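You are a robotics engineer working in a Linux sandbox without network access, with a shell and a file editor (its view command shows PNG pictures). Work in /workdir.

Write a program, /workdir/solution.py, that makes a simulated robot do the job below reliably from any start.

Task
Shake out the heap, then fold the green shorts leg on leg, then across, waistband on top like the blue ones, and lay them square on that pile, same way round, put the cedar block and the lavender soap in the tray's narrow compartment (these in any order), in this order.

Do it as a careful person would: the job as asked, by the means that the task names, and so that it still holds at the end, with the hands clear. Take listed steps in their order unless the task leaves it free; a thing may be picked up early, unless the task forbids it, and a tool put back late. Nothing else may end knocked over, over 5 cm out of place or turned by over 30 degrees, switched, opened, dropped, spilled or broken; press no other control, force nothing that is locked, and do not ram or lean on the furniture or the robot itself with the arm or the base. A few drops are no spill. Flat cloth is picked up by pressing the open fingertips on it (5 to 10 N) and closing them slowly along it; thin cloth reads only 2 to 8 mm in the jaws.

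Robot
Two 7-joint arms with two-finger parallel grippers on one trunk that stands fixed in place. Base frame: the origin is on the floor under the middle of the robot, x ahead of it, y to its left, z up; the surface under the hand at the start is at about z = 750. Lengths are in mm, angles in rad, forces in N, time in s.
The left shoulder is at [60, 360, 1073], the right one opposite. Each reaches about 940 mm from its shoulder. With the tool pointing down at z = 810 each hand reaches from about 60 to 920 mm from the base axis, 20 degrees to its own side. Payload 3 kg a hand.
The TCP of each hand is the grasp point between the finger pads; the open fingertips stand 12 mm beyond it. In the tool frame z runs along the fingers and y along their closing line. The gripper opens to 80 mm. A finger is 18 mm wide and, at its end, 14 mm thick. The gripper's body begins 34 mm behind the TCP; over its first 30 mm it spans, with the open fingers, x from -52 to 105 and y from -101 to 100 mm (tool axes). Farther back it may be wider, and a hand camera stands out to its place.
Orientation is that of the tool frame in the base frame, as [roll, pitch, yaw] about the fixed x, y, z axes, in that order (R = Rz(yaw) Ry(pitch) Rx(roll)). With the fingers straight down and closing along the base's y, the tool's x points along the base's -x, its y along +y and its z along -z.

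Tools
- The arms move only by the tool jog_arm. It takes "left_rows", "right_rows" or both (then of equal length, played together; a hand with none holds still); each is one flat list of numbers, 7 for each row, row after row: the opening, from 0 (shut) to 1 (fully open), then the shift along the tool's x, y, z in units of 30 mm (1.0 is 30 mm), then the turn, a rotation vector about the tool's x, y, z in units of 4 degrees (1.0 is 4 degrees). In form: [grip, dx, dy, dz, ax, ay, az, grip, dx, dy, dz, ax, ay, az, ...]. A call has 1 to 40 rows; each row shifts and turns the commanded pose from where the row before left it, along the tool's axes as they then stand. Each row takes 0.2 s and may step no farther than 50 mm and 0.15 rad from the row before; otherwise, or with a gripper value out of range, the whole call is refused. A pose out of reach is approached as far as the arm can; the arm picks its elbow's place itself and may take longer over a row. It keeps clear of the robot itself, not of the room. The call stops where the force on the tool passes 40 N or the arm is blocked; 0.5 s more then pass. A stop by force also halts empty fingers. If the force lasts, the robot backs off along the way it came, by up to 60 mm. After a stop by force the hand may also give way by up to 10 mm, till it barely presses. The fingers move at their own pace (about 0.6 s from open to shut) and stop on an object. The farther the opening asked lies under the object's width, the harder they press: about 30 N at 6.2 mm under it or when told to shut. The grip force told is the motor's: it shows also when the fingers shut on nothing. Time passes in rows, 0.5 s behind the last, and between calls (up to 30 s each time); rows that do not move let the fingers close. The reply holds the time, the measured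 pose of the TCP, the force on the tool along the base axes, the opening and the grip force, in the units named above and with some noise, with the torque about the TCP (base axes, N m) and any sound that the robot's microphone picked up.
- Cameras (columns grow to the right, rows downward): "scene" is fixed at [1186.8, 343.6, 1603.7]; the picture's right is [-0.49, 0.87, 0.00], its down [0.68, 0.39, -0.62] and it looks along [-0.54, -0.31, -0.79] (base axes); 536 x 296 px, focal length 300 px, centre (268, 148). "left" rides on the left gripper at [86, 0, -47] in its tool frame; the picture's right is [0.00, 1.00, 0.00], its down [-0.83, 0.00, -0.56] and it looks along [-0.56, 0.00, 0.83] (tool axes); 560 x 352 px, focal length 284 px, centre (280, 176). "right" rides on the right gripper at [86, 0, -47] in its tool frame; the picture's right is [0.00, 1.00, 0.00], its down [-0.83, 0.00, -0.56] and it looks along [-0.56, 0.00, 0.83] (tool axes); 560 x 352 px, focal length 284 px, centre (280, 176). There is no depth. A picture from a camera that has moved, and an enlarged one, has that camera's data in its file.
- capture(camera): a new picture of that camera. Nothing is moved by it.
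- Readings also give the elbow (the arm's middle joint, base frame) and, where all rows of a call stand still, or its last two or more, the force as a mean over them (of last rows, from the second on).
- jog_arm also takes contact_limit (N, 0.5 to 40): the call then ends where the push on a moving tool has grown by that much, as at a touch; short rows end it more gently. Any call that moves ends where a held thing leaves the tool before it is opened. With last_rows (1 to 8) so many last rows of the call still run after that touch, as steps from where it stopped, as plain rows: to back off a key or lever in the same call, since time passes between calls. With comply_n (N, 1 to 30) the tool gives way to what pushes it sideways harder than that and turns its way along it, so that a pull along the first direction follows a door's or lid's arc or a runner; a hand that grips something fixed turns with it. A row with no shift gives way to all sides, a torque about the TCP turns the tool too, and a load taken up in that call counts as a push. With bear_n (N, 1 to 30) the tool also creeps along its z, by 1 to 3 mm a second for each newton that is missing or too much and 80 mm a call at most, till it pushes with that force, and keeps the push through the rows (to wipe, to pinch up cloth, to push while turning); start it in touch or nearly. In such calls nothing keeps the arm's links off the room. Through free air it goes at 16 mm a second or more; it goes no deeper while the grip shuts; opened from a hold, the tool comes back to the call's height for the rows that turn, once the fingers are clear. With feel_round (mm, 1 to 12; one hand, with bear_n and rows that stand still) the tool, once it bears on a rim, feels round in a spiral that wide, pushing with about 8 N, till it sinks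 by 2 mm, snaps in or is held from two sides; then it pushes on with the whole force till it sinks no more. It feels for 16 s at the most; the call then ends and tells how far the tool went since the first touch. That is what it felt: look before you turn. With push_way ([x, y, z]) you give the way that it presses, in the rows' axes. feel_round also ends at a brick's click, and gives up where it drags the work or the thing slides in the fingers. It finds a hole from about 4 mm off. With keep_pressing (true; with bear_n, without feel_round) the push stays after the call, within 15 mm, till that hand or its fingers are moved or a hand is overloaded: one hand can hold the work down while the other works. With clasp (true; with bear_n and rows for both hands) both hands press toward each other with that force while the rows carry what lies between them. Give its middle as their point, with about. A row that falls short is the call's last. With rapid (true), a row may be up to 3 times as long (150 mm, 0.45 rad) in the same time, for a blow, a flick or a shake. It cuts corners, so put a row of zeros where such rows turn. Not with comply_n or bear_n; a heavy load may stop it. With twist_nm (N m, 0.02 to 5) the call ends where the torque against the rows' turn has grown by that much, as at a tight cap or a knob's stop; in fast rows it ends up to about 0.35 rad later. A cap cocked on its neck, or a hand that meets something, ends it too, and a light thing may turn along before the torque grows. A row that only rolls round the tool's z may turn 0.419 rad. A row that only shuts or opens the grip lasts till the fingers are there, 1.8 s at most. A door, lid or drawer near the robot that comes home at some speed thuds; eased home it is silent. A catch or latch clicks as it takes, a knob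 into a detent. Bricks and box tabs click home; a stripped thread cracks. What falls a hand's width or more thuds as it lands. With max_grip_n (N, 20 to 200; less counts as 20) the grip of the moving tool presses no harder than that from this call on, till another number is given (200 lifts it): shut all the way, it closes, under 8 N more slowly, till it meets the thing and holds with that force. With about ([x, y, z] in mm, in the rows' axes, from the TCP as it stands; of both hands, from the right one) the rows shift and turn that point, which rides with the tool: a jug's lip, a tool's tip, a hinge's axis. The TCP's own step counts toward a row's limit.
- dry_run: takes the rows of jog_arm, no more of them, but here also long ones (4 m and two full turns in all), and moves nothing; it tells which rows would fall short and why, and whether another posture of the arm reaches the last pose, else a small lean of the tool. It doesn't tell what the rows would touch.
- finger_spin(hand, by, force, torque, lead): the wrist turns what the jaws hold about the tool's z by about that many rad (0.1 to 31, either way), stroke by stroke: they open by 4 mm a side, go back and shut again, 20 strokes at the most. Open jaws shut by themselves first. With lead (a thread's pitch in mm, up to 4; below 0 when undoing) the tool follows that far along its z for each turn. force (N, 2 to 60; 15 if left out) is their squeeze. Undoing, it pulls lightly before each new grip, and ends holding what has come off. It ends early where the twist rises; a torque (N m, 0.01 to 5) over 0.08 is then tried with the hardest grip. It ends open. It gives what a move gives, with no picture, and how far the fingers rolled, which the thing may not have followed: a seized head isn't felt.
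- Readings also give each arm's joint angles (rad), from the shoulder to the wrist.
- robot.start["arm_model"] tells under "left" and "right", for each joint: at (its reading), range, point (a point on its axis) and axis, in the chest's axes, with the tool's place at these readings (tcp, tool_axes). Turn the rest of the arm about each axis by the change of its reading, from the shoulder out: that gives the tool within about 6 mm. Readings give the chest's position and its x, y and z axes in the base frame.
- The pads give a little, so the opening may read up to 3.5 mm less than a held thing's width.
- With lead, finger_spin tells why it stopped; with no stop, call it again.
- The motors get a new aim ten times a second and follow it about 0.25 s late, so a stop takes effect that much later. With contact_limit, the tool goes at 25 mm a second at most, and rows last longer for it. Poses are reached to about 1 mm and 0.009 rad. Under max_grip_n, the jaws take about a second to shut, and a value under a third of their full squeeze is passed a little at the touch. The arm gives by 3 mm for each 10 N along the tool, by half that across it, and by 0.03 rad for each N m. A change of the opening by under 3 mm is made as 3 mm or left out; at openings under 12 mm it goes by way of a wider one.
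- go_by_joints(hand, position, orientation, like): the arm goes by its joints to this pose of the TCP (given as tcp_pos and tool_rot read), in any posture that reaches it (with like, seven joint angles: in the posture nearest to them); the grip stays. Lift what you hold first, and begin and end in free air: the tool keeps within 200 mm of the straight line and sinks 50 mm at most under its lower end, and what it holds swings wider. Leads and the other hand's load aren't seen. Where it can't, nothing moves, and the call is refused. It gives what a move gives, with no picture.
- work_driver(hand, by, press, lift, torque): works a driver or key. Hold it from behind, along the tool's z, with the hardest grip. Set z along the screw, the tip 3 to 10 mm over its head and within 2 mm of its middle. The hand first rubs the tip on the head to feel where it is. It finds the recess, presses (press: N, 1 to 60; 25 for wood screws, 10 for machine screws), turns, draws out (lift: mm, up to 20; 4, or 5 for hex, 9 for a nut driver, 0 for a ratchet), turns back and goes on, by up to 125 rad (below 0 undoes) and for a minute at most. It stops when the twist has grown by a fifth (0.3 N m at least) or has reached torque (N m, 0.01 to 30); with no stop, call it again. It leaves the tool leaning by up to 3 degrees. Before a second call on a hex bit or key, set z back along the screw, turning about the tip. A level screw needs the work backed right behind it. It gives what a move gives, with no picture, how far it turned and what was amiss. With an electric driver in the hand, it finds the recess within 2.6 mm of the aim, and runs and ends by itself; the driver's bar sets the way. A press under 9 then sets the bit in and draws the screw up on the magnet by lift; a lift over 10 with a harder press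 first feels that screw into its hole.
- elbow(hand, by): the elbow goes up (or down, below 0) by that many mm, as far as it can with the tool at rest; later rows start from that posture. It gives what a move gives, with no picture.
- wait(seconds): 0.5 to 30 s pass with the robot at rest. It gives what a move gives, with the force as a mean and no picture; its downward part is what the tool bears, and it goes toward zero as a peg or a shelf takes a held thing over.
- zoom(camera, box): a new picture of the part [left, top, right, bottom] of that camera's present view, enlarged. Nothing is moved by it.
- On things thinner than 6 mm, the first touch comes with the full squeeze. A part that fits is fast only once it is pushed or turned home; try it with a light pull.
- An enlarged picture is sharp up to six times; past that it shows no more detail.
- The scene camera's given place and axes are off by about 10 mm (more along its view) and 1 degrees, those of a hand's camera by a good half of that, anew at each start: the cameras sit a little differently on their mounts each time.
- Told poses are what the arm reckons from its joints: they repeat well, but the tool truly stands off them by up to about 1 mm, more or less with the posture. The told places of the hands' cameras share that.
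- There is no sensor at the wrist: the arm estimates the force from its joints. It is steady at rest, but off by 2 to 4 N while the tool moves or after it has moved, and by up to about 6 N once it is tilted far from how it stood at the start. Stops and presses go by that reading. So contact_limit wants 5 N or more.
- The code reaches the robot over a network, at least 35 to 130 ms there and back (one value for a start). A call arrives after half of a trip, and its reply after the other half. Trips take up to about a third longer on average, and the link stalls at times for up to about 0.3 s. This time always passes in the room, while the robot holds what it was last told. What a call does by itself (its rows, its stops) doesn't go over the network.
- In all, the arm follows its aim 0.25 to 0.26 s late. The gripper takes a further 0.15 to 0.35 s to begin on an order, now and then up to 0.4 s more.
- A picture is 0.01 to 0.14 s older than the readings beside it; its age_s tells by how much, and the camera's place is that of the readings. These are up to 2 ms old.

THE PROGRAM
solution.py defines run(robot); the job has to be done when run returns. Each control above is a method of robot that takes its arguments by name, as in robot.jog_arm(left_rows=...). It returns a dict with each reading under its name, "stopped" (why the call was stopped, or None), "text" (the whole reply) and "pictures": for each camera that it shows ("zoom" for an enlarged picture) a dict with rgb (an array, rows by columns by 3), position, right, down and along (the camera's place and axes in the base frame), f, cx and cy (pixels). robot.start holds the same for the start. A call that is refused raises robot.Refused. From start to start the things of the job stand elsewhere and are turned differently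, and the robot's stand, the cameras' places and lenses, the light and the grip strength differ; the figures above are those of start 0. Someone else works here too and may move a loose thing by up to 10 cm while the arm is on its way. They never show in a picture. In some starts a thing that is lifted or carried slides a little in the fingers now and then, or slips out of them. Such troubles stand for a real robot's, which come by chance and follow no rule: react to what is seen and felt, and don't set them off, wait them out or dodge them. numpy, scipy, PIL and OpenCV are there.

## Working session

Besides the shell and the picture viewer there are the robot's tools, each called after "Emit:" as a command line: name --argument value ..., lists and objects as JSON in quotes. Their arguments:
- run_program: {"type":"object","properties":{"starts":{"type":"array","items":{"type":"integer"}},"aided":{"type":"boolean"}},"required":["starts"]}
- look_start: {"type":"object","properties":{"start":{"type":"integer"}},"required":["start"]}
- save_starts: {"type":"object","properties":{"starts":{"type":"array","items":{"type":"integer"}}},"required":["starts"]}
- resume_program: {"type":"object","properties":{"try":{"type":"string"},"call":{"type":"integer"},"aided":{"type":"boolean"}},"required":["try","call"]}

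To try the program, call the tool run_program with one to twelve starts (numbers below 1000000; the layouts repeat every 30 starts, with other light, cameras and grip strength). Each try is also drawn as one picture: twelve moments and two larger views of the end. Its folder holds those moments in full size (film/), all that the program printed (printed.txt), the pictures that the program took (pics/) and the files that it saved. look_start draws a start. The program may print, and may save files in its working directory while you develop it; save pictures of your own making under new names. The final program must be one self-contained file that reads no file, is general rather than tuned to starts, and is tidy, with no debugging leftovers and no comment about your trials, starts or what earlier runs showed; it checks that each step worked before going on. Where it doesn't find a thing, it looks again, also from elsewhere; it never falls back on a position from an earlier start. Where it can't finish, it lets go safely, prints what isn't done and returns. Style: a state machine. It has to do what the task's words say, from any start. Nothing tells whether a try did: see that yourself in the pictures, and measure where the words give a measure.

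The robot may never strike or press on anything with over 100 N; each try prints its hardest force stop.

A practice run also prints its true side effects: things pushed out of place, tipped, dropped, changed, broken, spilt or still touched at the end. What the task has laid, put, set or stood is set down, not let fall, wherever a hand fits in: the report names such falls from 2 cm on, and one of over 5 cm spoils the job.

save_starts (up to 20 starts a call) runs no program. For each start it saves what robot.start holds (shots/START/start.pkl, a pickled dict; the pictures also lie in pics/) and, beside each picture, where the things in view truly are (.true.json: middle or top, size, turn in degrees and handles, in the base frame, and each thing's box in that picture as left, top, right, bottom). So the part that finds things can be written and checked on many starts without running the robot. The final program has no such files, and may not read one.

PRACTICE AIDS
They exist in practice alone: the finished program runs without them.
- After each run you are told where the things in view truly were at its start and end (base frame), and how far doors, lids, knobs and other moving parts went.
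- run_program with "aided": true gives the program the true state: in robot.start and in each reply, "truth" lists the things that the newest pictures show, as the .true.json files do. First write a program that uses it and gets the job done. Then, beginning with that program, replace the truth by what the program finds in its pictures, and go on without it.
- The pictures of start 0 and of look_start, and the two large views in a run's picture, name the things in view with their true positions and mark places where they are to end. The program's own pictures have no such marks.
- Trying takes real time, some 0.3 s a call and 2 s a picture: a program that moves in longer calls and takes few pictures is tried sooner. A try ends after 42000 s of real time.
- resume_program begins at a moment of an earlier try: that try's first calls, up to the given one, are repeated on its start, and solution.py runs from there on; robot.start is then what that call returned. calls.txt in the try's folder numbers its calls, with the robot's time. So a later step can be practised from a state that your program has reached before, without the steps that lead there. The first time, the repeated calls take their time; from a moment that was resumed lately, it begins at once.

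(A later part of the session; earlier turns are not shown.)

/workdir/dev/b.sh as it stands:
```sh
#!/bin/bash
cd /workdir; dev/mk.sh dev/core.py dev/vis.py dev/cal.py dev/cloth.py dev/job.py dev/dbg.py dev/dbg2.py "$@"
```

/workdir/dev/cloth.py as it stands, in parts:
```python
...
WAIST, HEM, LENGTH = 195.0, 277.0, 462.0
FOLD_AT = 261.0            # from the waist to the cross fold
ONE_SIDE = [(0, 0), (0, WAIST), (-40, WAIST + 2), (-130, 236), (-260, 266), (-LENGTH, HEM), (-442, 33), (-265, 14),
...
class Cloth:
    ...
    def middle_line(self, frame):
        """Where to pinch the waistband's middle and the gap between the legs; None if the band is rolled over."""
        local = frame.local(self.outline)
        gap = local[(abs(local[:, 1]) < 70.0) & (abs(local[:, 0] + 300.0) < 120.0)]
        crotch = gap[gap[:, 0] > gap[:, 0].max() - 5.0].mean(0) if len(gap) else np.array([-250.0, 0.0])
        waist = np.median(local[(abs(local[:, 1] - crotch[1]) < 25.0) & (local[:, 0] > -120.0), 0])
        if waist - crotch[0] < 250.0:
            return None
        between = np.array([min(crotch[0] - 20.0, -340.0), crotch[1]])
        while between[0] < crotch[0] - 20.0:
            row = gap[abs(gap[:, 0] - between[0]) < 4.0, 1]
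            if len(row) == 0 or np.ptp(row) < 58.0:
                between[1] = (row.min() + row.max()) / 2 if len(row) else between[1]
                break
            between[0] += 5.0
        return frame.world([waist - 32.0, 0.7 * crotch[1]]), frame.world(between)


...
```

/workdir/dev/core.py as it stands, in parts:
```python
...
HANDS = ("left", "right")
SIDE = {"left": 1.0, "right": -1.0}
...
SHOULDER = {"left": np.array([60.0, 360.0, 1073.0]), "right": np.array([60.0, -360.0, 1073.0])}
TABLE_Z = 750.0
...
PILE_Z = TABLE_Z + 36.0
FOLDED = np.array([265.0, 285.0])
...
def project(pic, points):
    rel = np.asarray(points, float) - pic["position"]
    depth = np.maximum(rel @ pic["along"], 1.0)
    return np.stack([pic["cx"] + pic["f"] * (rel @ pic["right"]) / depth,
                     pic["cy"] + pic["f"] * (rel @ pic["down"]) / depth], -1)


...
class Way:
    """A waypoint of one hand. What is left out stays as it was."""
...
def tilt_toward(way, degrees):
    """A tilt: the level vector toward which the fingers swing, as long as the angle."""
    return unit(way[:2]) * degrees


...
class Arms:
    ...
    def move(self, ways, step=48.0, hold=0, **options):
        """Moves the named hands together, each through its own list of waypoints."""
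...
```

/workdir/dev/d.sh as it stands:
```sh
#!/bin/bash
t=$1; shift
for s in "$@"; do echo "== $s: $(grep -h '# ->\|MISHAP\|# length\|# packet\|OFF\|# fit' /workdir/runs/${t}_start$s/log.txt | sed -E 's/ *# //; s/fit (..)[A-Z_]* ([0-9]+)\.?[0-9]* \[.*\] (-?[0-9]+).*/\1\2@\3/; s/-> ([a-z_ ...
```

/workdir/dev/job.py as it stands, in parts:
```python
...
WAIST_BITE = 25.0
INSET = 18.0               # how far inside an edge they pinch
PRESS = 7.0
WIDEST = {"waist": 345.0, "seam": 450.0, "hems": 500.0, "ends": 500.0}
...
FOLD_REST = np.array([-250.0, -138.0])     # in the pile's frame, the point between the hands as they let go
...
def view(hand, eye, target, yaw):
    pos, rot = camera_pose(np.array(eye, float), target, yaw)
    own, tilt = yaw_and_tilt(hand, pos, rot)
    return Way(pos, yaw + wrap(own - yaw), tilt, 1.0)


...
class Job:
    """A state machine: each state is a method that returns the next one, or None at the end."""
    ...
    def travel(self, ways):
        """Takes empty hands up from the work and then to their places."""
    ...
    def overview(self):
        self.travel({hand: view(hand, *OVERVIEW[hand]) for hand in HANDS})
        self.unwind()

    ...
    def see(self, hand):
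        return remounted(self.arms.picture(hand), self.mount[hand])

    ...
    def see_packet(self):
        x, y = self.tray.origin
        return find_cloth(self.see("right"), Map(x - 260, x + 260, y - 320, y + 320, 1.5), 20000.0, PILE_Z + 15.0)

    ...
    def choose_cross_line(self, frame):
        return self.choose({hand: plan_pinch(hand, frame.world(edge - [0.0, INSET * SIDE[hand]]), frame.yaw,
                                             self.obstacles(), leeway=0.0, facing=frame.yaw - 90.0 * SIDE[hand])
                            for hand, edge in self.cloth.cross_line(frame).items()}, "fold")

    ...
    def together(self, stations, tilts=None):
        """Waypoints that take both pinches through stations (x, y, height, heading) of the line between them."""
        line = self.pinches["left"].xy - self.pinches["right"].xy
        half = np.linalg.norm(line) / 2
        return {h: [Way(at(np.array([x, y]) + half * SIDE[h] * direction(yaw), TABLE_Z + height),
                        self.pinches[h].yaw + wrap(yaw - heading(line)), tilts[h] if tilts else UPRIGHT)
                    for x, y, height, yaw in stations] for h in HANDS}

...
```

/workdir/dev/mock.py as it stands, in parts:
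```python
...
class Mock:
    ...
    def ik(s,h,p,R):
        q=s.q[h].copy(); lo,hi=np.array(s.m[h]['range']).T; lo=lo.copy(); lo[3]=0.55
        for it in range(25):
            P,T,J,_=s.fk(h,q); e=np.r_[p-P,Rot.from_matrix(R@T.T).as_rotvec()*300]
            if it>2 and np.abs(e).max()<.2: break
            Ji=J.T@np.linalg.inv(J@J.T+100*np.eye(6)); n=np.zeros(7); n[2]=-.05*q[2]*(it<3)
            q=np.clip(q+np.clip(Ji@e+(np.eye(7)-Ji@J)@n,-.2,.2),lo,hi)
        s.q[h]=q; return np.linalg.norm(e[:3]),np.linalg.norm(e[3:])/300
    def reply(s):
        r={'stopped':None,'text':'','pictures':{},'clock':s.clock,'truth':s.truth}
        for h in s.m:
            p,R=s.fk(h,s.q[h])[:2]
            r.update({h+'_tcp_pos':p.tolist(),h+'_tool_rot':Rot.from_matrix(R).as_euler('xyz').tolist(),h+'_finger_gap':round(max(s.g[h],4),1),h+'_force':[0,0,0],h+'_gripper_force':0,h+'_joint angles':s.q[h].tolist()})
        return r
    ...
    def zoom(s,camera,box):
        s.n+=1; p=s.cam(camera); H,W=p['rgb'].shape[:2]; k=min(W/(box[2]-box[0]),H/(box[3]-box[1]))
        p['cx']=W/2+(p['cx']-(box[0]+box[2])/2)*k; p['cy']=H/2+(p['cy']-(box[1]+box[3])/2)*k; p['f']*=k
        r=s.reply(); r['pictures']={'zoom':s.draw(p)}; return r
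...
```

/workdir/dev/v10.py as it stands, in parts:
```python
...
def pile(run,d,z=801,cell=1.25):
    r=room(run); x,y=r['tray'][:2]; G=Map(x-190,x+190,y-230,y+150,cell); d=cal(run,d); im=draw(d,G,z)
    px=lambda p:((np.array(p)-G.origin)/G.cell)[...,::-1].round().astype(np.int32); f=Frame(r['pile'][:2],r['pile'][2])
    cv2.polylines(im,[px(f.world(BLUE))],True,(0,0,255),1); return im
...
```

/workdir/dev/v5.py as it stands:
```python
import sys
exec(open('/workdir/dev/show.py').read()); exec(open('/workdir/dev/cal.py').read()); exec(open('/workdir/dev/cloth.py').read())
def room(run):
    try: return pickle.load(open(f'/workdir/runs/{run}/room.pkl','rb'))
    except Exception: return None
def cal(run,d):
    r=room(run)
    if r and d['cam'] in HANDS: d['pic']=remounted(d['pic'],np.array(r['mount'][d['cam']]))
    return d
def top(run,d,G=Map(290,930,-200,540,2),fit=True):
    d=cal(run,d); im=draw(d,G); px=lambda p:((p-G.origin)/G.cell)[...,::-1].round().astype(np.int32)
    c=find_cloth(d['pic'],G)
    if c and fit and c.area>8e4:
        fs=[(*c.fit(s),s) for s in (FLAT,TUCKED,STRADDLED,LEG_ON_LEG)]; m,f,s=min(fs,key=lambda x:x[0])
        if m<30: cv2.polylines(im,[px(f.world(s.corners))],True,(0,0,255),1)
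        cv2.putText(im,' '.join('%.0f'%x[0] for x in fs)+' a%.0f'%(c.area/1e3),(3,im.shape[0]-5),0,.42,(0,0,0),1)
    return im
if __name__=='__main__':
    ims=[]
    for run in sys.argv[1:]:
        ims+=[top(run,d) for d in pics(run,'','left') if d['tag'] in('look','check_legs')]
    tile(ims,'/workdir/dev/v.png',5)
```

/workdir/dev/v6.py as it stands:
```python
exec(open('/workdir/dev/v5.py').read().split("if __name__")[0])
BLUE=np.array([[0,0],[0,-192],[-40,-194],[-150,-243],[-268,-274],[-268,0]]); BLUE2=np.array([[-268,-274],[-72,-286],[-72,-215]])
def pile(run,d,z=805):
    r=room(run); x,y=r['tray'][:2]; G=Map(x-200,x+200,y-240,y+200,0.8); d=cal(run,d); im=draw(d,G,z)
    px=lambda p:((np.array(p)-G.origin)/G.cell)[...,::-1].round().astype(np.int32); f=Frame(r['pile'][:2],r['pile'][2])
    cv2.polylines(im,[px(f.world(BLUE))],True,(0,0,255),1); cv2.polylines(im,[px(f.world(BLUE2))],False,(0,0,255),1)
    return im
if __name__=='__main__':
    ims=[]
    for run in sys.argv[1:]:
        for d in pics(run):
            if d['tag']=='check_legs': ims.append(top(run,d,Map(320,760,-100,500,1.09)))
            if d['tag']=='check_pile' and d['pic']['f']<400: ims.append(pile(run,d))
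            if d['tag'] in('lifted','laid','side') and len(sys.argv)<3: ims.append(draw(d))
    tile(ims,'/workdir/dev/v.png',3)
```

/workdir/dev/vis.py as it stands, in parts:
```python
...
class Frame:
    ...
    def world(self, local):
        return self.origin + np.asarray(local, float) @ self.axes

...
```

```bash
cd /workdir && python3 - <<'E'
import re
p='dev/job.py'; s=open(p).read()
s=s.replace('''INSET = 18.0               # how far inside an edge they pinch
''','''INSET = {"left": 18.0, "right": 42.0}      # inside the middle fold and the side seams, so that all layers come along
''')
s=s.replace("edge - [0.0, INSET * SIDE[hand]]","edge - [0.0, INSET[hand] * SIDE[hand]]")
s=s.replace("20000.0, PILE_Z + 15.0)","20000.0, PILE_Z + 22.0)")
open(p,'w').write(s)
p='dev/cloth.py'; s=open(p).read()
s=s.replace("frame.world([waist - 32.0, 0.7 * crotch[1]])","frame.world([waist - 32.0, 0.7 * crotch[1] - 11.0])")
s=s.replace("FOLD_AT = 261.0","FOLD_AT = 260.0")
open(p,'w').write(s)
E
cat > dev/e14.py <<'E'
LIMIT=300
_cp=Job.check_pile
def _side(self,tag):
    arms=self.arms; arms.tag=tag
    c=project(arms.robot.start['pictures']['scene'],[*self.pile.world(-FOLDED/2),800.0])
    arms.zoom('scene',[c[0]-55,c[1]-32,c[0]+55,c[1]+32])
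    m=self.pile.world(-FOLDED/2)
    self.travel({'left':view('left',[m[0],m[1]+480,930],[m[0],m[1],800],-90)})
    arms.zoom('left',[140,100,420,250])
def check_pile(self):
    r=_cp(self)
    if self.neat:
        _side(self,'side')
        arms=self.arms; arms.tag='pat'
        tilts={"left": tilt_toward(self.pile.origin - SHOULDER["left"][:2], 25.0), "right": np.array([12.0, 0.0])}
        st=lambda h:[(*self.pile.world(FOLD_REST+[0,0]),PILE_Z-TABLE_Z+h,self.pile.yaw+90.0)]
        w=self.together(st(130.0),tilts)
        self.travel({h:Way(w[h][0].pos,w[h][0].yaw,w[h][0].tilt,0.1) for h in HANDS})
        arms.move(self.together(st(60.0),tilts),step=30.0)
        arms.move(self.together(st(22.0),tilts),step=10.0)
        arms.move(self.together(st(100.0),tilts),step=20.0)
        self.overview(); arms.tag='patted'; self.see('right')
        _side(self,'side2')
        self.overview()
    return r
Job.check_pile=check_pile
E
cat dev/b.sh dev/e12m.py; sed -n 1,200p dev/mock.py | head -80
```

```text
#!/bin/bash
cd /workdir; dev/mk.sh dev/core.py dev/vis.py dev/cal.py dev/cloth.py dev/job.py dev/dbg.py dev/dbg2.py "$@"

JOB=[]
def mock_setup(r):
    r.start['pictures']={'scene':r.start['pictures']['scene']}
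    def poly():
        j=JOB[0]; t=j.arms.tag; n=j.visits['look']
        if j.tray is None: return None
        f=Frame([j.near+480,j.tray.corners()[:,1].max()+320],0)
        if t in('take_tail','change_hold'): return [[480,-20],[560,60],[600,330],[480,330],[430,80]],755
        if t=='shake_out': x,y=r.cmd['left'][0][:2]; return [[x-50,y],[x+50,y],[x+50,y],[x-50,y]],np.array([1460,1460,840,840])
        if t in('check_legs',): return Frame([j.near+55,j.left-90],90).world(LEG_ON_LEG.corners),755
        if t in('check_pile',): return j.pile.world(PACKET.corners+(40*(j.visits['check_pile']==1),0)),800
        if t.endswith(('block','blocks')): return None
        l=j.lays[-1]
        if l=='heap': return [[480,0],[680,30],[700,200],[520,230],[450,120]],755
        if l=='ends': return f.world([[0,250],[-30,0],[0,-250],[-330,-100],[-300,200]]),755
        if l=='hems': return Frame(f.world([-420,0]),180).world(STRADDLED.corners),755
        if l=='waist': return f.world(FLAT.corners),755
    r.poly=poly
    r.shut=lambda:JOB[0].carry.width if JOB[0].arms.tag.endswith('_block') else 4.
    jog=r.jog_arm
    def jog2(**k):
        out=jog(**k); j=JOB[0]
        if j.arms.tag=='put_block' and 'contact_limit' in k:
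            for t in r.truth:
                if t['name']==j.loose[0]: t['centre']=list(r.cmd['right'][0]); t['yaw']=90.*(j.carry.width<50); t['foot_top_z']=[756,779]
        return out
    r.jog_arm=jog2
def run(robot):
    job=Job(robot); JOB[:]=[job]; job.run()
import sys,pickle,numpy as np,cv2,json,os,importlib.util
from scipy.spatial.transform import Rotation as Rot
class Refused(Exception): pass
class Mock:
    Refused=Refused
    def __init__(s,start=1,render=None):
        s.start=pickle.load(open(f'/workdir/shots/{start}/start.pkl','rb')); s.m=s.start['arm_model']
        s.truth=json.load(open(f'/workdir/shots/{start}/pics/000_scene.true.json'))['things']; s.start['truth']=s.truth
        s.q={h:np.array(s.m[h]['at']) for h in s.m}; s.clock=0; s.g={h:80. for h in s.m}; s.poly=None; s.no=start
        s.cmd={h:s.fk(h,s.q[h])[:2] for h in s.m}; s.n=0
    def fk(s,h,q):
        m=s.m[h]; R=np.eye(3); t=np.zeros(3); ax=[];pt=[]
        for i in range(7):
            a=np.array(m['axis'][i]); p=np.array(m['point'][i]); ax.append(R@a); pt.append(R@p+t)
            Q=Rot.from_rotvec(a/np.linalg.norm(a)*(q[i]-m['at'][i])).as_matrix(); t=t+R@(p-Q@p); R=R@Q
        p=R@np.array(m['tcp'])+t; T=Rot.from_matrix(R@np.array(m['tool_axes']).T).as_matrix()
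        J=np.array([np.r_[np.cross(a,p-b),a*300] for a,b in zip(ax,pt)]).T
        return p+[0,0,1073],T,J,pt
    def ik(s,h,p,R):
        q=s.q[h].copy(); lo,hi=np.array(s.m[h]['range']).T; lo=lo.copy(); lo[3]=0.55
        for it in range(25):
            P,T,J,_=s.fk(h,q); e=np.r_[p-P,Rot.from_matrix(R@T.T).as_rotvec()*300]
            if it>2 and np.abs(e).max()<.2: break
            Ji=J.T@np.linalg.inv(J@J.T+100*np.eye(6)); n=np.zeros(7); n[2]=-.05*q[2]*(it<3)
            q=np.clip(q+np.clip(Ji@e+(np.eye(7)-Ji@J)@n,-.2,.2),lo,hi)
        s.q[h]=q; return np.linalg.norm(e[:3]),np.linalg.norm(e[3:])/300
    def reply(s):
        r={'stopped':None,'text':'','pictures':{},'clock':s.clock,'truth':s.truth}
        for h in s.m:
            p,R=s.fk(h,s.q[h])[:2]
            r.update({h+'_tcp_pos':p.tolist(),h+'_tool_rot':Rot.from_matrix(R).as_euler('xyz').tolist(),h+'_finger_gap':round(max(s.g[h],4),1),h+'_force':[0,0,0],h+'_gripper_force':0,h+'_joint angles':s.q[h].tolist()})
        return r
    def jog_arm(s,left_rows=None,right_rows=None,**k):
        s.n+=1; rows={h:np.array(r).reshape(-1,7) for h,r in (('left',left_rows),('right',right_rows)) if r is not None}
        n={len(r) for r in rows.values()}; assert len(n)==1; n=n.pop(); assert 1<=n<=40
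        lim=3 if k.get('rapid') else 1; worst={}; near=1e9; bend=9; s.closest=(1e9,)
        for i in range(n):
            for h,r in rows.items():
                g,d,w=r[i,0],r[i,1:4]*30,r[i,4:]*np.radians(4)
                assert 0<=g<=1 and np.linalg.norm(d)<=50*lim and np.linalg.norm(w)<=.15*lim,(h,i,g,d,w)
                p,R=s.cmd[h]; s.cmd[h]=(p+R@d,R@Rot.from_rotvec(w).as_matrix()); s.g[h]=g*80 if g>0 else s.shut()
                e=s.ik(h,*s.cmd[h])
                if e[0]>3 or e[1]>.03: worst[h]=(i,n,np.round(e,2),s.cmd[h][0].round(),s.q[h].round(2))
            near=min(near,s.clearance()); bend=min(bend,s.q['left'][5],s.q['right'][5])
        if worst: print('call',s.n,'SHORT',worst)
        if bend<.25: print('call',s.n,'WRIST',round(bend,2))
        if near<float(os.environ.get('NEAR',15)): print('call',s.n,'NEAR',round(near),[s.cmd[h][0].round() for h in s.m],*s.closest[1:])
        for h in worst: s.cmd[h]=s.fk(h,s.q[h])[:2]
        s.clock+=n*.2+.6; return s.reply()
    def shut(s): return 4.
    def clearance(s):
        B={}
        for h in s.m:
            p,R,_,pt=s.fk(h,s.q[h]); pt=[x+[0,0,1073] for x in pt]
            b=[(pt[3]+(pt[4]-pt[3])*t,60) for t in np.linspace(0,1,6)]+[(p-R[:,2]*z,50) for z in (130,170,210,260)]+[(p+R@[0,y,-65],33) for y in (-70,-35,0,35,70)]+[(p+R@[80,0,-55],28),(p,10)]
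            B[h]=(np.array([x[0] for x in b]),np.array([x[1] for x in b]))
        D=np.linalg.norm(B['left'][0][:,None]-B['right'][0][None],axis=2)-B['left'][1][:,None]-B['right'][1][None]; i,j=np.unravel_index(D.argmin(),D.shape)
        if D.min()<s.closest[0]: s.closest=(D.min().round(),i,j,B['left'][0][i].round(),B['right'][0][j].round())
        return D.min()
    def wait(s,seconds): s.n+=1; s.clock+=seconds; return s.reply()
    def cam(s,c):
        if c=='scene': return dict(s.start['pictures']['scene'])
        p,R=s.fk(c,s.q[c])[:2]
        return dict(position=p+R@[86,0,-47],right=R@[0,1,0],down=R@[-.8268,0,-.5625],along=R@[-.5625,0,.8268],f=283.5,cx=280.,cy=176.,rgb=np.zeros((352,560,3),np.uint8))
    def draw(s,pic):
        im=np.full(pic['rgb'].shape,(90,50,25),np.uint8); T={}
        for t in s.truth[::-1]: T[t['name']]=t
        def fill(P,z,c):
            P=np.c_[np.array(P,float)[:,:2],np.broadcast_to(z,len(P))]
            P=np.vstack([np.linspace(a,b,30) for a,b in zip(P,np.roll(P,-1,0))])-pic['position']; d=P@pic['along']; P=P[d>25]; d=d[d>25]
            if len(d)>2: cv2.fillPoly(im,[np.clip(np.c_[pic['cx']+pic['f']*(P@pic['right'])/d-.5,pic['cy']+pic['f']*(P@pic['down'])/d-.5]*16,-3e5,3e5).astype(np.int32)],c,cv2.LINE_AA,4)
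        def rect(t,size=None,off=(0,0)):
            a=np.radians(t['yaw']); R=np.array([[np.cos(a),np.sin(a)],[-np.sin(a),np.cos(a)]])
            return np.array(t['centre'][:2])+(np.array([[1,1],[-1,1],[-1,-1],[1,-1]])*np.array(size or t['size'][:2])/2+off)@R
        dx=50*(s.no==23); fill([[340+dx,502-dx],[340+dx,-800],[1100,-800],[1100,502-dx]],750,(150,148,143))
        fill(rect(T['pine linen tray']),774,(225,195,130))
        fill(rect(max([t for t in s.truth if 'blue' in t['name']],key=lambda t:t['centre'][2]),(285,265),(-14,0)),786,(60,65,95))
        for n,c in(('cedar block',(205,130,85)),('lavender soap',(185,150,195))):
            for z in np.linspace(750,T[n]['foot_top_z'][1],8): fill(rect(T[n]),z,c)
        P=s.poly() if s.poly else None
```

```bash
cd /workdir && cat dev/e14.py dev/e12m.py > /tmp/e14m.py && dev/b.sh /tmp/e14m.py && NEAR=-40 python3 dev/mock.py 1 | grep -v WRIST | tail -20; grep -E "pat|side" /tmp/mock/log.txt | cut -c1-140; dev/b.sh dev/e14.py; tail -5 solution.py
```

```text
[174] zoom scene side
[175 302.8s 15r] side L(553 -3 950) g80.0 f(0 0 0) R(534 -340 1126) g80.0 f(0 0 0) | 530 158 751 / 550 50 751 / 561 39 783 / 470 115 752 / 6
[176] zoom left side
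[177 304.6s 15r] pat L(436 -280 916) g8.0 f(0 0 0) R(436 -485 916) g8.0 f(0 0 0) | 530 158 751 / 550 50 751 / 561 39 783 / 470 115 752 / 610
[178 305.8s 15r] pat L(436 -280 846) g8.0 f(0 0 0) R(436 -485 846) g8.0 f(0 0 0) | 530 158 751 / 550 50 751 / 561 39 783 / 470 115 752 / 610
[179 307.2s 15r] pat L(436 -280 808) g8.0 f(0 0 0) R(436 -485 808) g8.0 f(0 0 0) | 530 158 751 / 550 50 751 / 561 39 783 / 470 115 752 / 610
[180 308.6s 15r] pat L(436 -280 886) g8.0 f(0 0 0) R(436 -485 886) g8.0 f(0 0 0) | 530 158 751 / 550 50 751 / 561 39 783 / 470 115 752 / 610
[181 310.6s 15r] pat L(453 190 1264) g80.0 f(0 0 0) R(534 -340 1126) g80.0 f(0 0 0) | 530 158 751 / 550 50 751 / 561 39 783 / 470 115 752 / 
        self.overview(); arms.tag='patted'; self.see('right')
        _side(self,'side2')
        self.overview()
    return r
Job.check_pile=check_pileTraceback (most recent call last):
  File "/workdir/dev/mock.py", line 97, in <module>
    m.run(r); print('clock',r.clock,'calls',r.n)
    ~~~~~^^^
  File "/workdir/solution.py", line 1572, in run
    job=Job(robot); JOB[:]=[job]; job.run()
                                  ~~~~~~~^^
  File "/workdir/solution.py", line 841, in run
    state = self.step(state)
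  File "/workdir/solution.py", line 1478, in _step
    try: r=state()
           ~~~~~^^
  File "/workdir/solution.py", line 1538, in check_pile
    self.overview(); arms.tag='patted'; self.see('right')
    ~~~~~~~~~~~~~^^
  File "/workdir/solution.py", line 876, in overview
    self.unwind()
    ~~~~~~~~~~~^^
  File "/workdir/solution.py", line 881, in unwind
    self.arms.unwind(hand)
    ~~~~~~~~~~~~~~~~^^^^^^
  File "/workdir/solution.py", line 204, in unwind
    self.call("go_by_joints", hand=hand, position=list(self.last[hand + "_tcp_pos"]),
    ~~~~~~~~~^^^^^^^^^^^^^^^^^^^^^^^^^^^^^^^^^^^^^^^^^^^^^^^^^^^^^^^^^^^^^^^^^^^^^^^^
              orientation=list(self.last[hand + "_tool_rot"]), like=EASY_POSTURE)
              ^^^^^^^^^^^^^^^^^^^^^^^^^^^^^^^^^^^^^^^^^^^^^^^^^^^^^^^^^^^^^^^^^^^
  File "/workdir/solution.py", line 1443, in _logged
    r=_call(self,name,**k)
  File "/workdir/solution.py", line 188, in call
    reply = getattr(self.robot, name)(**arguments)
            ~~~~~~~^^^^^^^^^^^^^^^^^^
AttributeError: 'Mock' object has no attribute 'go_by_joints'
```

```bash
cd /workdir && python3 - <<'E'
p='dev/mock.py'; s=open(p).read()
s=s.replace("    def shut(s): return 4.","""    def go_by_joints(s,hand,position,orientation,like):
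        s.n+=1; s.q[hand]=np.array(like,float)
        for _ in range(6): s.ik(hand,*s.cmd[hand])
        s.clock+=3; return s.reply()
    def shut(s): return 4.""")
open(p,'w').write(s)
E
dev/b.sh /tmp/e14m.py && NEAR=-40 python3 dev/mock.py 1 | grep -v WRIST | tail -8; dev/b.sh dev/e14.py
```

```text
The job is done.
clock 362.1999999999999 calls 217
```

Emit:
run_program --starts '[4,7,8,10,21,22,23,24,25,26,27,28]' --aided true

```text
start 4: the program ran to its end; ended at 375 s after 160 calls; force stops 1, the hardest at 56 N; side effects: shorts is still touched; picture: runs/022_start4/film.png
truly, at the start (base frame, mm): green shorts middle [576.0, 117.0, 781.0], its own corners (two of the hem, then the upper outer ends) [[530.0, 158.0, 751.0], [550.0, 50.0, 751.0], [561.0, 39.0, 783.0], [470.0, 115.0, 752.0]], the middle of its top edge [610.0, 37.0, 807.0], 22% lying open; cedar block middle [753.0, -202.0, 761.0], turned -86.0 degrees; tray's narrow compartment top [528.0, -178.0, 756.0], turned -88.0 degrees; lavender soap middle [777.0, -324.0, 762.0], turned -96.0 degrees; folded blue shorts middle [537.0, -391.0, 780.0], turned -87.0 degrees; pine linen tray middle [534.0, -347.0, 762.0], turned -88.0 degrees; folded blue shorts middle [522.0, -402.0, 764.0], turned -89.0 degrees
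truly, at the end (base frame, mm): green shorts middle [615.0, 242.0, 758.0], its own corners (two of the hem, then the upper outer ends) [[830.0, -45.0, 758.0], [830.0, 438.0, 769.0], [434.0, 436.0, 757.0], [379.0, 88.0, 770.0]], the middle of its top edge [390.0, 265.0, 758.0], 67% lying open; cedar block middle [753.0, -202.0, 761.0], turned -86.0 degrees; tray's narrow compartment top [528.0, -178.0, 756.0], turned -88.0 degrees; lavender soap middle [777.0, -324.0, 762.0], turned -96.0 degrees; pine linen tray middle [534.0, -347.0, 762.0], turned -88.0 degrees; control unit leaflet middle [1033.0, 272.0, 518.0], turned 90.0 degrees; folded blue shorts middle [537.0, -391.0, 780.0], turned -87.0 degrees
Not done: fold the green shorts and lay them square on the pile; put the cedar block in the narrow compartment; put the lavender soap in the narrow compartment.

start 7: the program ran to its end; ended at 324 s after 145 calls; force stops 0; side effects: none; picture: runs/022_start7/film.png
truly, at the start (base frame, mm): green shorts middle [584.0, 103.0, 781.0], its own corners (two of the hem, then the upper outer ends) [[630.0, 62.0, 751.0], [610.0, 169.0, 751.0], [600.0, 181.0, 783.0], [690.0, 105.0, 752.0]], the middle of its top edge [550.0, 183.0, 807.0], 22% lying open; cedar block middle [783.0, -171.0, 761.0], turned -120.0 degrees; tray's narrow compartment top [550.0, -181.0, 756.0], turned -90.0 degrees; lavender soap middle [773.0, -325.0, 762.0], turned -90.0 degrees; folded blue shorts middle [551.0, -395.0, 780.0], turned -89.0 degrees; pine linen tray middle [550.0, -350.0, 762.0], turned -90.0 degrees; folded blue shorts middle [535.0, -407.0, 764.0], turned -91.0 degrees
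truly, at the end (base frame, mm): green shorts middle [520.0, -387.0, 799.0], its own corners (two of the hem, then the upper outer ends) [[572.0, -537.0, 800.0], [552.0, -513.0, 790.0], [667.0, -454.0, 800.0], [676.0, -423.0, 793.0]], the middle of its top edge [672.0, -274.0, 813.0], 30% lying open; cedar block middle [505.0, -178.0, 767.0], turned -91.0 degrees; tray's narrow compartment top [550.0, -181.0, 756.0], turned -90.0 degrees; lavender soap middle [624.0, -173.0, 768.0], turned 0.0 degrees; folded blue shorts middle [551.0, -395.0, 780.0], turned -89.0 degrees; folded blue shorts middle [535.0, -407.0, 764.0], turned -91.0 degrees; pine linen tray middle [550.0, -350.0, 762.0], turned -90.0 degrees
The job is done.

start 8: the program ran to its end; ended at 313 s after 134 calls; force stops 0; side effects: none; picture: runs/022_start8/film.png
truly, at the start (base frame, mm): green shorts middle [584.0, 103.0, 781.0], its own corners (two of the hem, then the upper outer ends) [[630.0, 62.0, 751.0], [610.0, 169.0, 751.0], [600.0, 181.0, 783.0], [690.0, 105.0, 752.0]], the middle of its top edge [550.0, 183.0, 807.0], 22% lying open; cedar block middle [771.0, -129.0, 761.0], turned -80.0 degrees; tray's narrow compartment top [533.0, -198.0, 756.0], turned -88.0 degrees; lavender soap middle [764.0, -270.0, 762.0], turned -82.0 degrees; folded blue shorts middle [543.0, -411.0, 780.0], turned -87.0 degrees; pine linen tray middle [540.0, -367.0, 762.0], turned -88.0 degrees; folded blue shorts middle [527.0, -421.0, 764.0], turned -89.0 degrees
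truly, at the end (base frame, mm): green shorts middle [688.0, 157.0, 760.0], its own corners (two of the hem, then the upper outer ends) [[833.0, 491.0, 792.0], [382.0, 16.0, 763.0], [843.0, -71.0, 768.0], [616.0, 102.0, 760.0]], the middle of its top edge [767.0, 9.0, 791.0], 56% lying open; cedar block middle [771.0, -129.0, 761.0], turned -80.0 degrees; tray's narrow compartment top [533.0, -198.0, 756.0], turned -88.0 degrees; lavender soap middle [764.0, -270.0, 762.0], turned -82.0 degrees; pine linen tray middle [540.0, -367.0, 762.0], turned -88.0 degrees
Not done: fold the green shorts and lay them square on the pile; put the cedar block in the narrow compartment; put the lavender soap in the narrow compartment.

start 10: the program ran to its end; ended at 325 s after 158 calls; force stops 0; side effects: none; picture: runs/022_start10/film.png
truly, at the start (base frame, mm): green shorts middle [576.0, 117.0, 781.0], its own corners (two of the hem, then the upper outer ends) [[530.0, 158.0, 751.0], [550.0, 50.0, 751.0], [561.0, 39.0, 783.0], [470.0, 115.0, 752.0]], the middle of its top edge [610.0, 37.0, 807.0], 22% lying open; cedar block middle [790.0, -131.0, 761.0], turned -54.0 degrees; tray's narrow compartment top [534.0, -181.0, 756.0], turned -90.0 degrees; lavender soap middle [765.0, -266.0, 762.0], turned -127.0 degrees; pine linen tray middle [534.0, -350.0, 762.0], turned -90.0 degrees; folded blue shorts middle [535.0, -395.0, 780.0], turned -89.0 degrees; folded blue shorts middle [518.0, -407.0, 764.0], turned -91.0 degrees
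truly, at the end (base frame, mm): green shorts middle [510.0, -389.0, 800.0], its own corners (two of the hem, then the upper outer ends) [[550.0, -530.0, 809.0], [598.0, -514.0, 807.0], [629.0, -472.0, 789.0], [652.0, -447.0, 819.0]], the middle of its top edge [656.0, -284.0, 799.0], 27% lying open; cedar block middle [488.0, -183.0, 767.0], turned -90.0 degrees; tray's narrow compartment top [534.0, -181.0, 756.0], turned -90.0 degrees; lavender soap middle [610.0, -179.0, 768.0], turned -91.0 degrees; folded blue shorts middle [535.0, -395.0, 780.0], turned -89.0 degrees; folded blue shorts middle [518.0, -407.0, 764.0], turned -91.0 degrees; pine linen tray middle [534.0, -350.0, 762.0], turned -90.0 degrees
The job is done.

start 21: the program ran to its end; ended at 339 s after 134 calls; force stops 0; side effects: none; picture: runs/022_start21/film.png
truly, at the start (base frame, mm): green shorts middle [586.0, 105.0, 781.0], its own corners (two of the hem, then the upper outer ends) [[633.0, 90.0, 751.0], [623.0, 212.0, 751.0], [514.0, 225.0, 755.0], [488.0, 66.0, 752.0]], the middle of its top edge [561.0, 175.0, 751.0], 19% lying open; cedar block middle [784.0, -185.0, 761.0], turned -66.0 degrees; tray's narrow compartment top [534.0, -202.0, 756.0], turned -89.0 degrees; lavender soap middle [778.0, -294.0, 762.0], turned -91.0 degrees; folded blue shorts middle [538.0, -416.0, 780.0], turned -89.0 degrees; pine linen tray middle [536.0, -371.0, 762.0], turned -89.0 degrees; folded blue shorts middle [522.0, -427.0, 764.0], turned -90.0 degrees
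truly, at the end (base frame, mm): green shorts middle [520.0, -420.0, 800.0], its own corners (two of the hem, then the upper outer ends) [[548.0, -561.0, 790.0], [587.0, -552.0, 790.0], [655.0, -489.0, 784.0], [652.0, -473.0, 832.0]], the middle of its top edge [668.0, -302.0, 806.0], 30% lying open; cedar block middle [784.0, -185.0, 761.0], turned -66.0 degrees; tray's narrow compartment top [534.0, -202.0, 756.0], turned -89.0 degrees; lavender soap middle [778.0, -294.0, 762.0], turned -91.0 degrees; folded blue shorts middle [538.0, -416.0, 780.0], turned -89.0 degrees; folded blue shorts middle [522.0, -427.0, 764.0], turned -90.0 degrees; pine linen tray middle [536.0, -371.0, 762.0], turned -89.0 degrees
Not done: fold the green shorts and lay them square on the pile; put the cedar block in the narrow compartment; put the lavender soap in the narrow compartment.

start 22: the program ran to its end; ended at 332 s after 133 calls; force stops 0; side effects: none; picture: runs/022_start22/film.png
truly, at the start (base frame, mm): green shorts middle [576.0, 117.0, 781.0], its own corners (two of the hem, then the upper outer ends) [[530.0, 158.0, 751.0], [550.0, 50.0, 751.0], [561.0, 39.0, 783.0], [470.0, 115.0, 752.0]], the middle of its top edge [610.0, 37.0, 807.0], 22% lying open; cedar block middle [787.0, -214.0, 761.0], turned -126.0 degrees; tray's narrow compartment top [556.0, -183.0, 756.0], turned -92.0 degrees; lavender soap middle [780.0, -330.0, 762.0], turned -127.0 degrees; folded blue shorts middle [551.0, -397.0, 780.0], turned -91.0 degrees; pine linen tray middle [551.0, -352.0, 762.0], turned -92.0 degrees; folded blue shorts middle [534.0, -409.0, 764.0], turned -92.0 degrees
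truly, at the end (base frame, mm): green shorts middle [534.0, -342.0, 802.0], its own corners (two of the hem, then the upper outer ends) [[515.0, -547.0, 802.0], [608.0, -262.0, 789.0], [697.0, -357.0, 785.0], [673.0, -418.0, 800.0]], the middle of its top edge [672.0, -252.0, 820.0], 33% lying open; cedar block middle [787.0, -214.0, 761.0], turned -126.0 degrees; tray's narrow compartment top [556.0, -183.0, 756.0], turned -92.0 degrees; lavender soap middle [780.0, -330.0, 762.0], turned -127.0 degrees; folded blue shorts middle [551.0, -397.0, 780.0], turned -91.0 degrees; folded blue shorts middle [534.0, -409.0, 764.0], turned -92.0 degrees; pine linen tray middle [551.0, -352.0, 762.0], turned -92.0 degrees
Not done: fold the green shorts and lay them square on the pile; put the cedar block in the narrow compartment; put the lavender soap in the narrow compartment.

start 23: the program ran to its end; ended at 320 s after 140 calls; force stops 0; side effects: none; picture: runs/022_start23/film.png
truly, at the start (base frame, mm): green shorts middle [626.0, 67.0, 781.0], its own corners (two of the hem, then the upper outer ends) [[580.0, 108.0, 751.0], [600.0, 1.0, 751.0], [611.0, -11.0, 783.0], [520.0, 65.0, 752.0]], the middle of its top edge [660.0, -13.0, 807.0], 22% lying open; cedar block middle [845.0, -204.0, 761.0], turned -75.0 degrees; tray's narrow compartment top [587.0, -238.0, 756.0], turned -91.0 degrees; lavender soap middle [836.0, -368.0, 762.0], turned -101.0 degrees; folded blue shorts middle [586.0, -452.0, 780.0], turned -90.0 degrees; pine linen tray middle [585.0, -407.0, 762.0], turned -91.0 degrees; folded blue shorts middle [569.0, -464.0, 764.0], turned -91.0 degrees
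truly, at the end (base frame, mm): green shorts middle [667.0, 128.0, 756.0], its own corners (two of the hem, then the upper outer ends) [[467.0, -180.0, 760.0], [409.0, 317.0, 761.0], [869.0, 318.0, 769.0], [905.0, -23.0, 779.0]], the middle of its top edge [875.0, 132.0, 759.0], 77% lying open; cedar block middle [845.0, -204.0, 761.0], turned -75.0 degrees; tray's narrow compartment top [587.0, -238.0, 756.0], turned -91.0 degrees; lavender soap middle [836.0, -368.0, 762.0], turned -101.0 degrees; control unit leaflet middle [1083.0, 222.0, 518.0], turned 90.0 degrees
Not done: fold the green shorts and lay them square on the pile; put the cedar block in the narrow compartment; put the lavender soap in the narrow compartment.

start 24: the program ran to its end; ended at 324 s after 145 calls; force stops 0; side effects: none; picture: runs/022_start24/film.png
truly, at the start (base frame, mm): green shorts middle [576.0, 117.0, 781.0], its own corners (two of the hem, then the upper outer ends) [[530.0, 158.0, 751.0], [550.0, 50.0, 751.0], [561.0, 39.0, 783.0], [470.0, 115.0, 752.0]], the middle of its top edge [610.0, 37.0, 807.0], 22% lying open; cedar block middle [771.0, -189.0, 761.0], turned -83.0 degrees; tray's narrow compartment top [541.0, -185.0, 756.0], turned -91.0 degrees; lavender soap middle [756.0, -288.0, 762.0], turned -105.0 degrees; folded blue shorts middle [538.0, -398.0, 780.0], turned -90.0 degrees; pine linen tray middle [537.0, -354.0, 762.0], turned -91.0 degrees; folded blue shorts middle [521.0, -410.0, 764.0], turned -92.0 degrees
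truly, at the end (base frame, mm): green shorts middle [504.0, -394.0, 798.0], its own corners (two of the hem, then the upper outer ends) [[595.0, -534.0, 796.0], [527.0, -542.0, 789.0], [657.0, -441.0, 805.0], [635.0, -475.0, 794.0]], the middle of its top edge [656.0, -302.0, 790.0], 30% lying open; cedar block middle [495.0, -183.0, 767.0], turned -90.0 degrees; tray's narrow compartment top [541.0, -185.0, 756.0], turned -91.0 degrees; lavender soap middle [615.0, -174.0, 768.0], turned -4.0 degrees; folded blue shorts middle [538.0, -398.0, 780.0], turned -90.0 degrees; folded blue shorts middle [521.0, -410.0, 764.0], turned -92.0 degrees; pine linen tray middle [537.0, -354.0, 762.0], turned -91.0 degrees
The job is done.

start 25: the program ran to its end; ended at 316 s after 151 calls; force stops 0; side effects: shorts is still touched; picture: runs/022_start25/film.png
truly, at the start (base frame, mm): green shorts middle [586.0, 105.0, 781.0], its own corners (two of the hem, then the upper outer ends) [[633.0, 90.0, 751.0], [623.0, 212.0, 751.0], [514.0, 225.0, 755.0], [488.0, 66.0, 752.0]], the middle of its top edge [561.0, 175.0, 751.0], 19% lying open; cedar block middle [770.0, -147.0, 761.0], turned -107.0 degrees; tray's narrow compartment top [550.0, -181.0, 756.0], turned -90.0 degrees; lavender soap middle [766.0, -262.0, 762.0], turned -97.0 degrees; folded blue shorts middle [551.0, -395.0, 780.0], turned -89.0 degrees; pine linen tray middle [550.0, -350.0, 762.0], turned -90.0 degrees; folded blue shorts middle [535.0, -407.0, 764.0], turned -91.0 degrees
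truly, at the end (base frame, mm): green shorts middle [599.0, 190.0, 756.0], its own corners (two of the hem, then the upper outer ends) [[359.0, 449.0, 774.0], [359.0, 13.0, 762.0], [840.0, 13.0, 768.0], [814.0, 375.0, 768.0]], the middle of its top edge [828.0, 196.0, 760.0], 77% lying open; cedar block middle [770.0, -147.0, 761.0], turned -107.0 degrees; lavender soap middle [766.0, -262.0, 762.0], turned -97.0 degrees
Not done: fold the green shorts and lay them square on the pile; put the cedar block in the narrow compartment; put the lavender soap in the narrow compartment.

start 26: the program ran to its end; ended at 349 s after 145 calls; force stops 0; side effects: none; picture: runs/022_start26/film.png
truly, at the start (base frame, mm): green shorts middle [586.0, 105.0, 781.0], its own corners (two of the hem, then the upper outer ends) [[633.0, 90.0, 751.0], [623.0, 212.0, 751.0], [514.0, 225.0, 755.0], [488.0, 66.0, 752.0]], the middle of its top edge [561.0, 175.0, 751.0], 19% lying open; cedar block middle [788.0, -191.0, 761.0], turned -90.0 degrees; tray's narrow compartment top [554.0, -197.0, 756.0], turned -90.0 degrees; lavender soap middle [782.0, -293.0, 762.0], turned -101.0 degrees; folded blue shorts middle [555.0, -411.0, 780.0], turned -89.0 degrees; folded blue shorts middle [539.0, -422.0, 764.0], turned -91.0 degrees; pine linen tray middle [554.0, -366.0, 762.0], turned -90.0 degrees
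truly, at the end (base frame, mm): green shorts middle [643.0, 222.0, 759.0], its own corners (two of the hem, then the upper outer ends) [[822.0, -91.0, 760.0], [357.0, 415.0, 764.0], [822.0, 450.0, 764.0], [534.0, 245.0, 791.0]], the middle of its top edge [656.0, 357.0, 757.0], 58% lying open; cedar block middle [788.0, -191.0, 761.0], turned -90.0 degrees; tray's narrow compartment top [554.0, -197.0, 756.0], turned -90.0 degrees; lavender soap middle [782.0, -293.0, 762.0], turned -101.0 degrees; pine linen tray middle [554.0, -366.0, 762.0], turned -90.0 degrees; folded blue shorts middle [555.0, -411.0, 780.0], turned -89.0 degrees; folded blue shorts middle [539.0, -422.0, 764.0], turned -91.0 degrees
Not done: fold the green shorts and lay them square on the pile; put the cedar block in the narrow compartment; put the lavender soap in the narrow compartment.

start 27: the program ran to its end; ended at 304 s after 138 calls; force stops 0; side effects: none; picture: runs/022_start27/film.png
truly, at the start (base frame, mm): green shorts middle [586.0, 105.0, 781.0], its own corners (two of the hem, then the upper outer ends) [[633.0, 90.0, 751.0], [623.0, 212.0, 751.0], [514.0, 225.0, 755.0], [488.0, 66.0, 752.0]], the middle of its top edge [561.0, 175.0, 751.0], 19% lying open; cedar block middle [798.0, -174.0, 761.0], turned -105.0 degrees; tray's narrow compartment top [541.0, -184.0, 756.0], turned -92.0 degrees; lavender soap middle [766.0, -308.0, 762.0], turned -92.0 degrees; pine linen tray middle [534.0, -353.0, 762.0], turned -92.0 degrees; folded blue shorts middle [534.0, -397.0, 780.0], turned -91.0 degrees; folded blue shorts middle [517.0, -408.0, 764.0], turned -93.0 degrees
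truly, at the end (base frame, mm): green shorts middle [580.0, 178.0, 757.0], its own corners (two of the hem, then the upper outer ends) [[817.0, -80.0, 754.0], [802.0, 470.0, 756.0], [356.0, 348.0, 762.0], [384.0, -7.0, 764.0]], the middle of its top edge [356.0, 159.0, 759.0], 65% lying open; cedar block middle [798.0, -174.0, 761.0], turned -105.0 degrees; lavender soap middle [766.0, -308.0, 762.0], turned -92.0 degrees; pine linen tray middle [534.0, -353.0, 762.0], turned -92.0 degrees; folded blue shorts middle [534.0, -397.0, 780.0], turned -91.0 degrees
Not done: fold the green shorts and lay them square on the pile; put the cedar block in the narrow compartment; put the lavender soap in the narrow compartment.

start 28: the program ran to its end; ended at 332 s after 142 calls; force stops 0; side effects: shorts is still touched; picture: runs/022_start28/film.png
truly, at the start (base frame, mm): green shorts middle [586.0, 105.0, 781.0], its own corners (two of the hem, then the upper outer ends) [[633.0, 90.0, 751.0], [623.0, 213.0, 751.0], [514.0, 226.0, 755.0], [488.0, 66.0, 752.0]], the middle of its top edge [561.0, 175.0, 751.0], 19% lying open; cedar block middle [740.0, -138.0, 761.0], turned -93.0 degrees; tray's narrow compartment top [530.0, -176.0, 756.0], turned -90.0 degrees; lavender soap middle [774.0, -282.0, 762.0], turned -85.0 degrees; pine linen tray middle [529.0, -345.0, 762.0], turned -90.0 degrees; folded blue shorts middle [530.0, -390.0, 780.0], turned -90.0 degrees; folded blue shorts middle [514.0, -402.0, 764.0], turned -91.0 degrees
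truly, at the end (base frame, mm): green shorts middle [701.0, 177.0, 758.0], its own corners (two of the hem, then the upper outer ends) [[770.0, -114.0, 766.0], [376.0, 282.0, 763.0], [810.0, 469.0, 758.0], [626.0, 143.0, 769.0]], the middle of its top edge [712.0, 310.0, 756.0], 61% lying open; cedar block middle [740.0, -138.0, 761.0], turned -93.0 degrees; tray's narrow compartment top [530.0, -176.0, 756.0], turned -90.0 degrees; lavender soap middle [774.0, -282.0, 762.0], turned -85.0 degrees; pine linen tray middle [529.0, -345.0, 762.0], turned -90.0 degrees; folded blue shorts middle [530.0, -390.0, 780.0], turned -90.0 degrees
Not done: fold the green shorts and lay them square on the pile; put the cedar block in the narrow compartment; put the lavender soap in the narrow compartment.
```

```bash
cd /workdir; dev/d.sh 022 4 7 8 10 21 22 23 24 25 26 27 28 | cut -c1-1500; python3 dev/ll.py 022
```

```text
== 4: >lift_heap ; len538 len609 FL68@-171 TU59@-56 ST53@-165 >hems; >lift_heap ; len614 FL37@170 TU32@176 ST20@174 >waist; FL14@0 TU12@0 >fold_legs ; LE5@92 >fold_across ; OFF MISHAP fold_across a hand did not get over the cloth >lift_heap ; len526 len493 len657 
== 7: >lift_heap ; len430 len590 FL42@176 TU37@73 ST32@172 >hems; FL24@-177 TU26@-178 ST6@-177 >waist; FL16@1 TU11@3 >fold_legs ; LE5@91 >fold_across ; PA3@-2 packet [-278.5 -300.5] [ -8.5 -11. ] 66791.25 True 
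== 8: >lift_heap ; MISHAP lift_heap the cloth is not in the fingers >lift_heap ; len421 len592 FL45@173 TU39@168 ST32@173 >hems; FL28@179 TU23@178 ST11@179 >waist; FL11@-2 TU13@-2 >fold_legs ; LE4@92 >fold_across ; OFF MISHAP fold_across a hand did not get over the cloth >lift_heap ; len510 len644 
== 10: >lift_heap ; len524 len598 FL30@172 TU22@169 ST12@174 >waist; FL36@-87 TU22@0 >hems; FL28@179 TU20@179 ST12@-179 >waist; FL16@0 TU9@-0 >fold_legs ; LE6@91 >fold_across ; PA8@-3 packet [-279.5 -290. ] [ -9.5 -15.5] 63357.75 True 
== 21: >lift_heap ; len555 len608 FL59@48 TU50@47 ST49@169 >hems; FL58@24 TU44@176 ST41@-172 >hems; FL52@-69 TU43@-65 ST38@-163 >hems; FL27@-179 TU23@178 ST11@178 >waist; FL15@-1 TU11@-2 >fold_legs ; LE6@90 >fold_across ; packet [-282.2 -312.4] [  8.6 -20.6] 67648.5 False 
== 22: >lift_heap ; len540 len647 FL41@-171 TU37@-164 ST24@-170 >hems; FL43@-179 TU33@-172 ST30@-176 >hems; FL34@178 TU23@179 ST17@178 >hems; FL28@178 TU23@-179 ST13@-178 >waist; FL15@-2 TU11@-3 >fold_legs ; LE9@88 >fold_across ; packet [-291.7 -308.1] [10.4 30.5] 73183.5 False 
== 23: >lift_heap ; len551 len606 FL63@-159 TU58@-56 ST51@-164 >hems; FL45@-74 TU33@-179 ST27@-169 >seam; FL57@164 TU43@80 ST45@169 >hems; FL49@-55 TU41@51 ST38@-169 >hems; FL66@-57 TU52@-61 ST53@-155 >hems; FL23@178 TU26@179 ST8@179 >waist; 
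== 24: >lift_heap ; len467 len592 FL50@40 TU41@159 ST33@-176 >hems; FL30@-178 TU23@-176 ST13@-178 >waist; FL22@3 TU7@2 >fold_legs ; LE6@91 >fold_across ; PA6@-1 packet [-282.9 -303.4] [-13.3 -19.1] 67529.25 True 
== 25: >lift_heap ; len548 len635 FL52@59 TU44@56 ST34@167 >hems; FL21@80 TU17@80 ST16@80 >waist; OFF MISHAP spread a move was stopped OFF OFF >lift_heap ; OFF MISHAP shake_out a move was stopped OFF OFF OFF >lift_heap ; OFF MISHAP lift_heap a hand did not get over the cloth OFF OFF >lift_heap ; OFF MISHAP lift_heap a hand did not get over the cloth OFF OFF >lift_heap ; OFF MISHAP lift_heap a hand did not get over the cloth OFF OFF >lift_heap ; OFF MISHAP lift_heap a hand did not get over the cloth OFF OFF >lift_heap ; len535 len635 FL21@174 TU24@173 ST5@174 >waist; 
== 26: >lift_heap ; len556 len593 FL65@-23 TU59@-49 ST56@169 >hems; FL48@-160 TU35@-172 ST30@-173 >hems; FL48@47 TU36@175 ST34@-179 >hems; FL32@-174 TU27@-175 ST13@-175 >waist; FL14@-1 TU11@-2 >fold_legs ; LE11@90 >lift_heap ; len623 
== 27: >lift_heap ; len557 len671 FL22@-179 TU29@177 ST8@178 >waist; FL21@3 TU11@2 >fold_legs ; LE8@87 >fold_across ; OFF MISHAP fold_across a hand did not get over the cloth >lift_heap ; len541 len520 len517 FL41@175 TU29@172 ST35@63 >hems; 
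== 28: >lift_heap ; len557 len606 FL59@34 TU49@43 ST47@171 >hems; FL60@-61 TU47@162 ST47@-179 >hems; FL43@83 TU26@-174 ST26@179 >seam; FL58@-166 TU44@171 ST43@-171 >hems; FL40@-170 TU25@-167 ST22@-174 >seam; FL48@-159 TU36@-163 ST31@-166 >hems; 
022_start10  fit   7 a 109 yaw  92 Wup [  -4. -173.] Wlow [ -29. -198.] Hup [-453. -288.] Hlow [-458. -198.] N [ -5. -13.] top 790.0
                              pile Wup [ -14. -207.] Wlow [ -37. -232.] Hup [-116. -290.] Hlow [ -68. -275.] N [-10. -44.] top 832.0
022_start21  fit   7 a 108 yaw  91 Wup [  -2. -174.] Wlow [ -11. -192.] Hup [-427. -237.] Hlow [-396. -172.] N [-1. -8.] top 796.0
                              pile Wup [ -14. -213.] Wlow [ -12. -229.] Hup [-119. -301.] Hlow [ -80. -292.] N [  3. -42.] top 835.0
022_start22  fit  10 a 121 yaw  89 Wup [   8. -169.] Wlow [  -4. -174.] Hup [-366. -296.] Hlow [-461. -274.] N [  5. -10.] top 811.0
                              pile Wup [  -6. -172.] Wlow [  16. -110.] Hup [-160. -306.] Hlow [-76. -18.] N [-13.  -6.] top 832.0
022_start24  fit   7 a 111 yaw  92 Wup [   9. -166.] Wlow [ -18. -198.] Hup [-432. -278.] Hlow [-463. -214.] N [ -9. -30.] top 791.0
                              pile Wup [ -21. -195.] Wlow [ -43. -230.] Hup [-150. -298.] Hlow [ -82. -289.] N [-23. -57.] top 824.0
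022_start26  fit  11 a 108 yaw  91 Wup [ -30. -157.] Wlow [   8. -163.] Hup [-456. -243.] Hlow [-333. -115.] N [-33.  11.] top 806.0
022_start27  fit   8 a 104 yaw  87 Wup [   7. -169.] Wlow [ -60. -110.] Hup [-409. -232.] Hlow [-314. -193.] N [-12.  -8.] top 792.0
022_start4   fit   5 a 114 yaw  92 Wup [  10. -168.] Wlow [   1. -192.] Hup [-458. -276.] Hlow [-451. -269.] N [  1. -25.] top 788.0
022_start7   fit   5 a 113 yaw  91 Wup [   4. -192.] Wlow [   3. -162.] Hup [-465. -265.] Hlow [-447. -278.] N [  4. -14.] top 789.0
                              pile Wup [ -13. -215.] Wlow [  -4. -184.] Hup [-128. -274.] Hlow [-108. -298.] N [ -8. -35.] top 823.0
022_start8   fit   5 a 111 yaw  92 Wup [  -0. -172.] Wlow [  -2. -194.] Hup [-459. -267.] Hlow [-472. -253.] N [ -9. -23.] top 793.0
[   7.    5. -170.   -8. -192. -443. -271. -455. -234.]
```

```bash
cd /workdir && python3 dev/v10.py 022 4 7 8 10 21 22 23 24 25 26 27 28; cat dev/v7.py
```

```text
exec(open('/workdir/dev/v5.py').read().split("if __name__")[0])
import glob,os
tr=sys.argv[1]; N=int(os.environ.get('N',7)); rows=[]
for s in sys.argv[2:]:
    run=f'{tr}_start{s}'
    ims=[top(run,d,Map(300,920,-170,540,2.6)) for d in pics(run,'','left') if d['tag'] in('look','check_legs')][int(os.environ.get('F',1)):][:N]
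    ims+=[np.zeros_like(ims[0])]*(N-len(ims)); cv2.putText(ims[0],s,(3,40),0,.8,(0,255,255),2)
    rows+=ims
tile(rows,'/workdir/dev/v.png',N)
```

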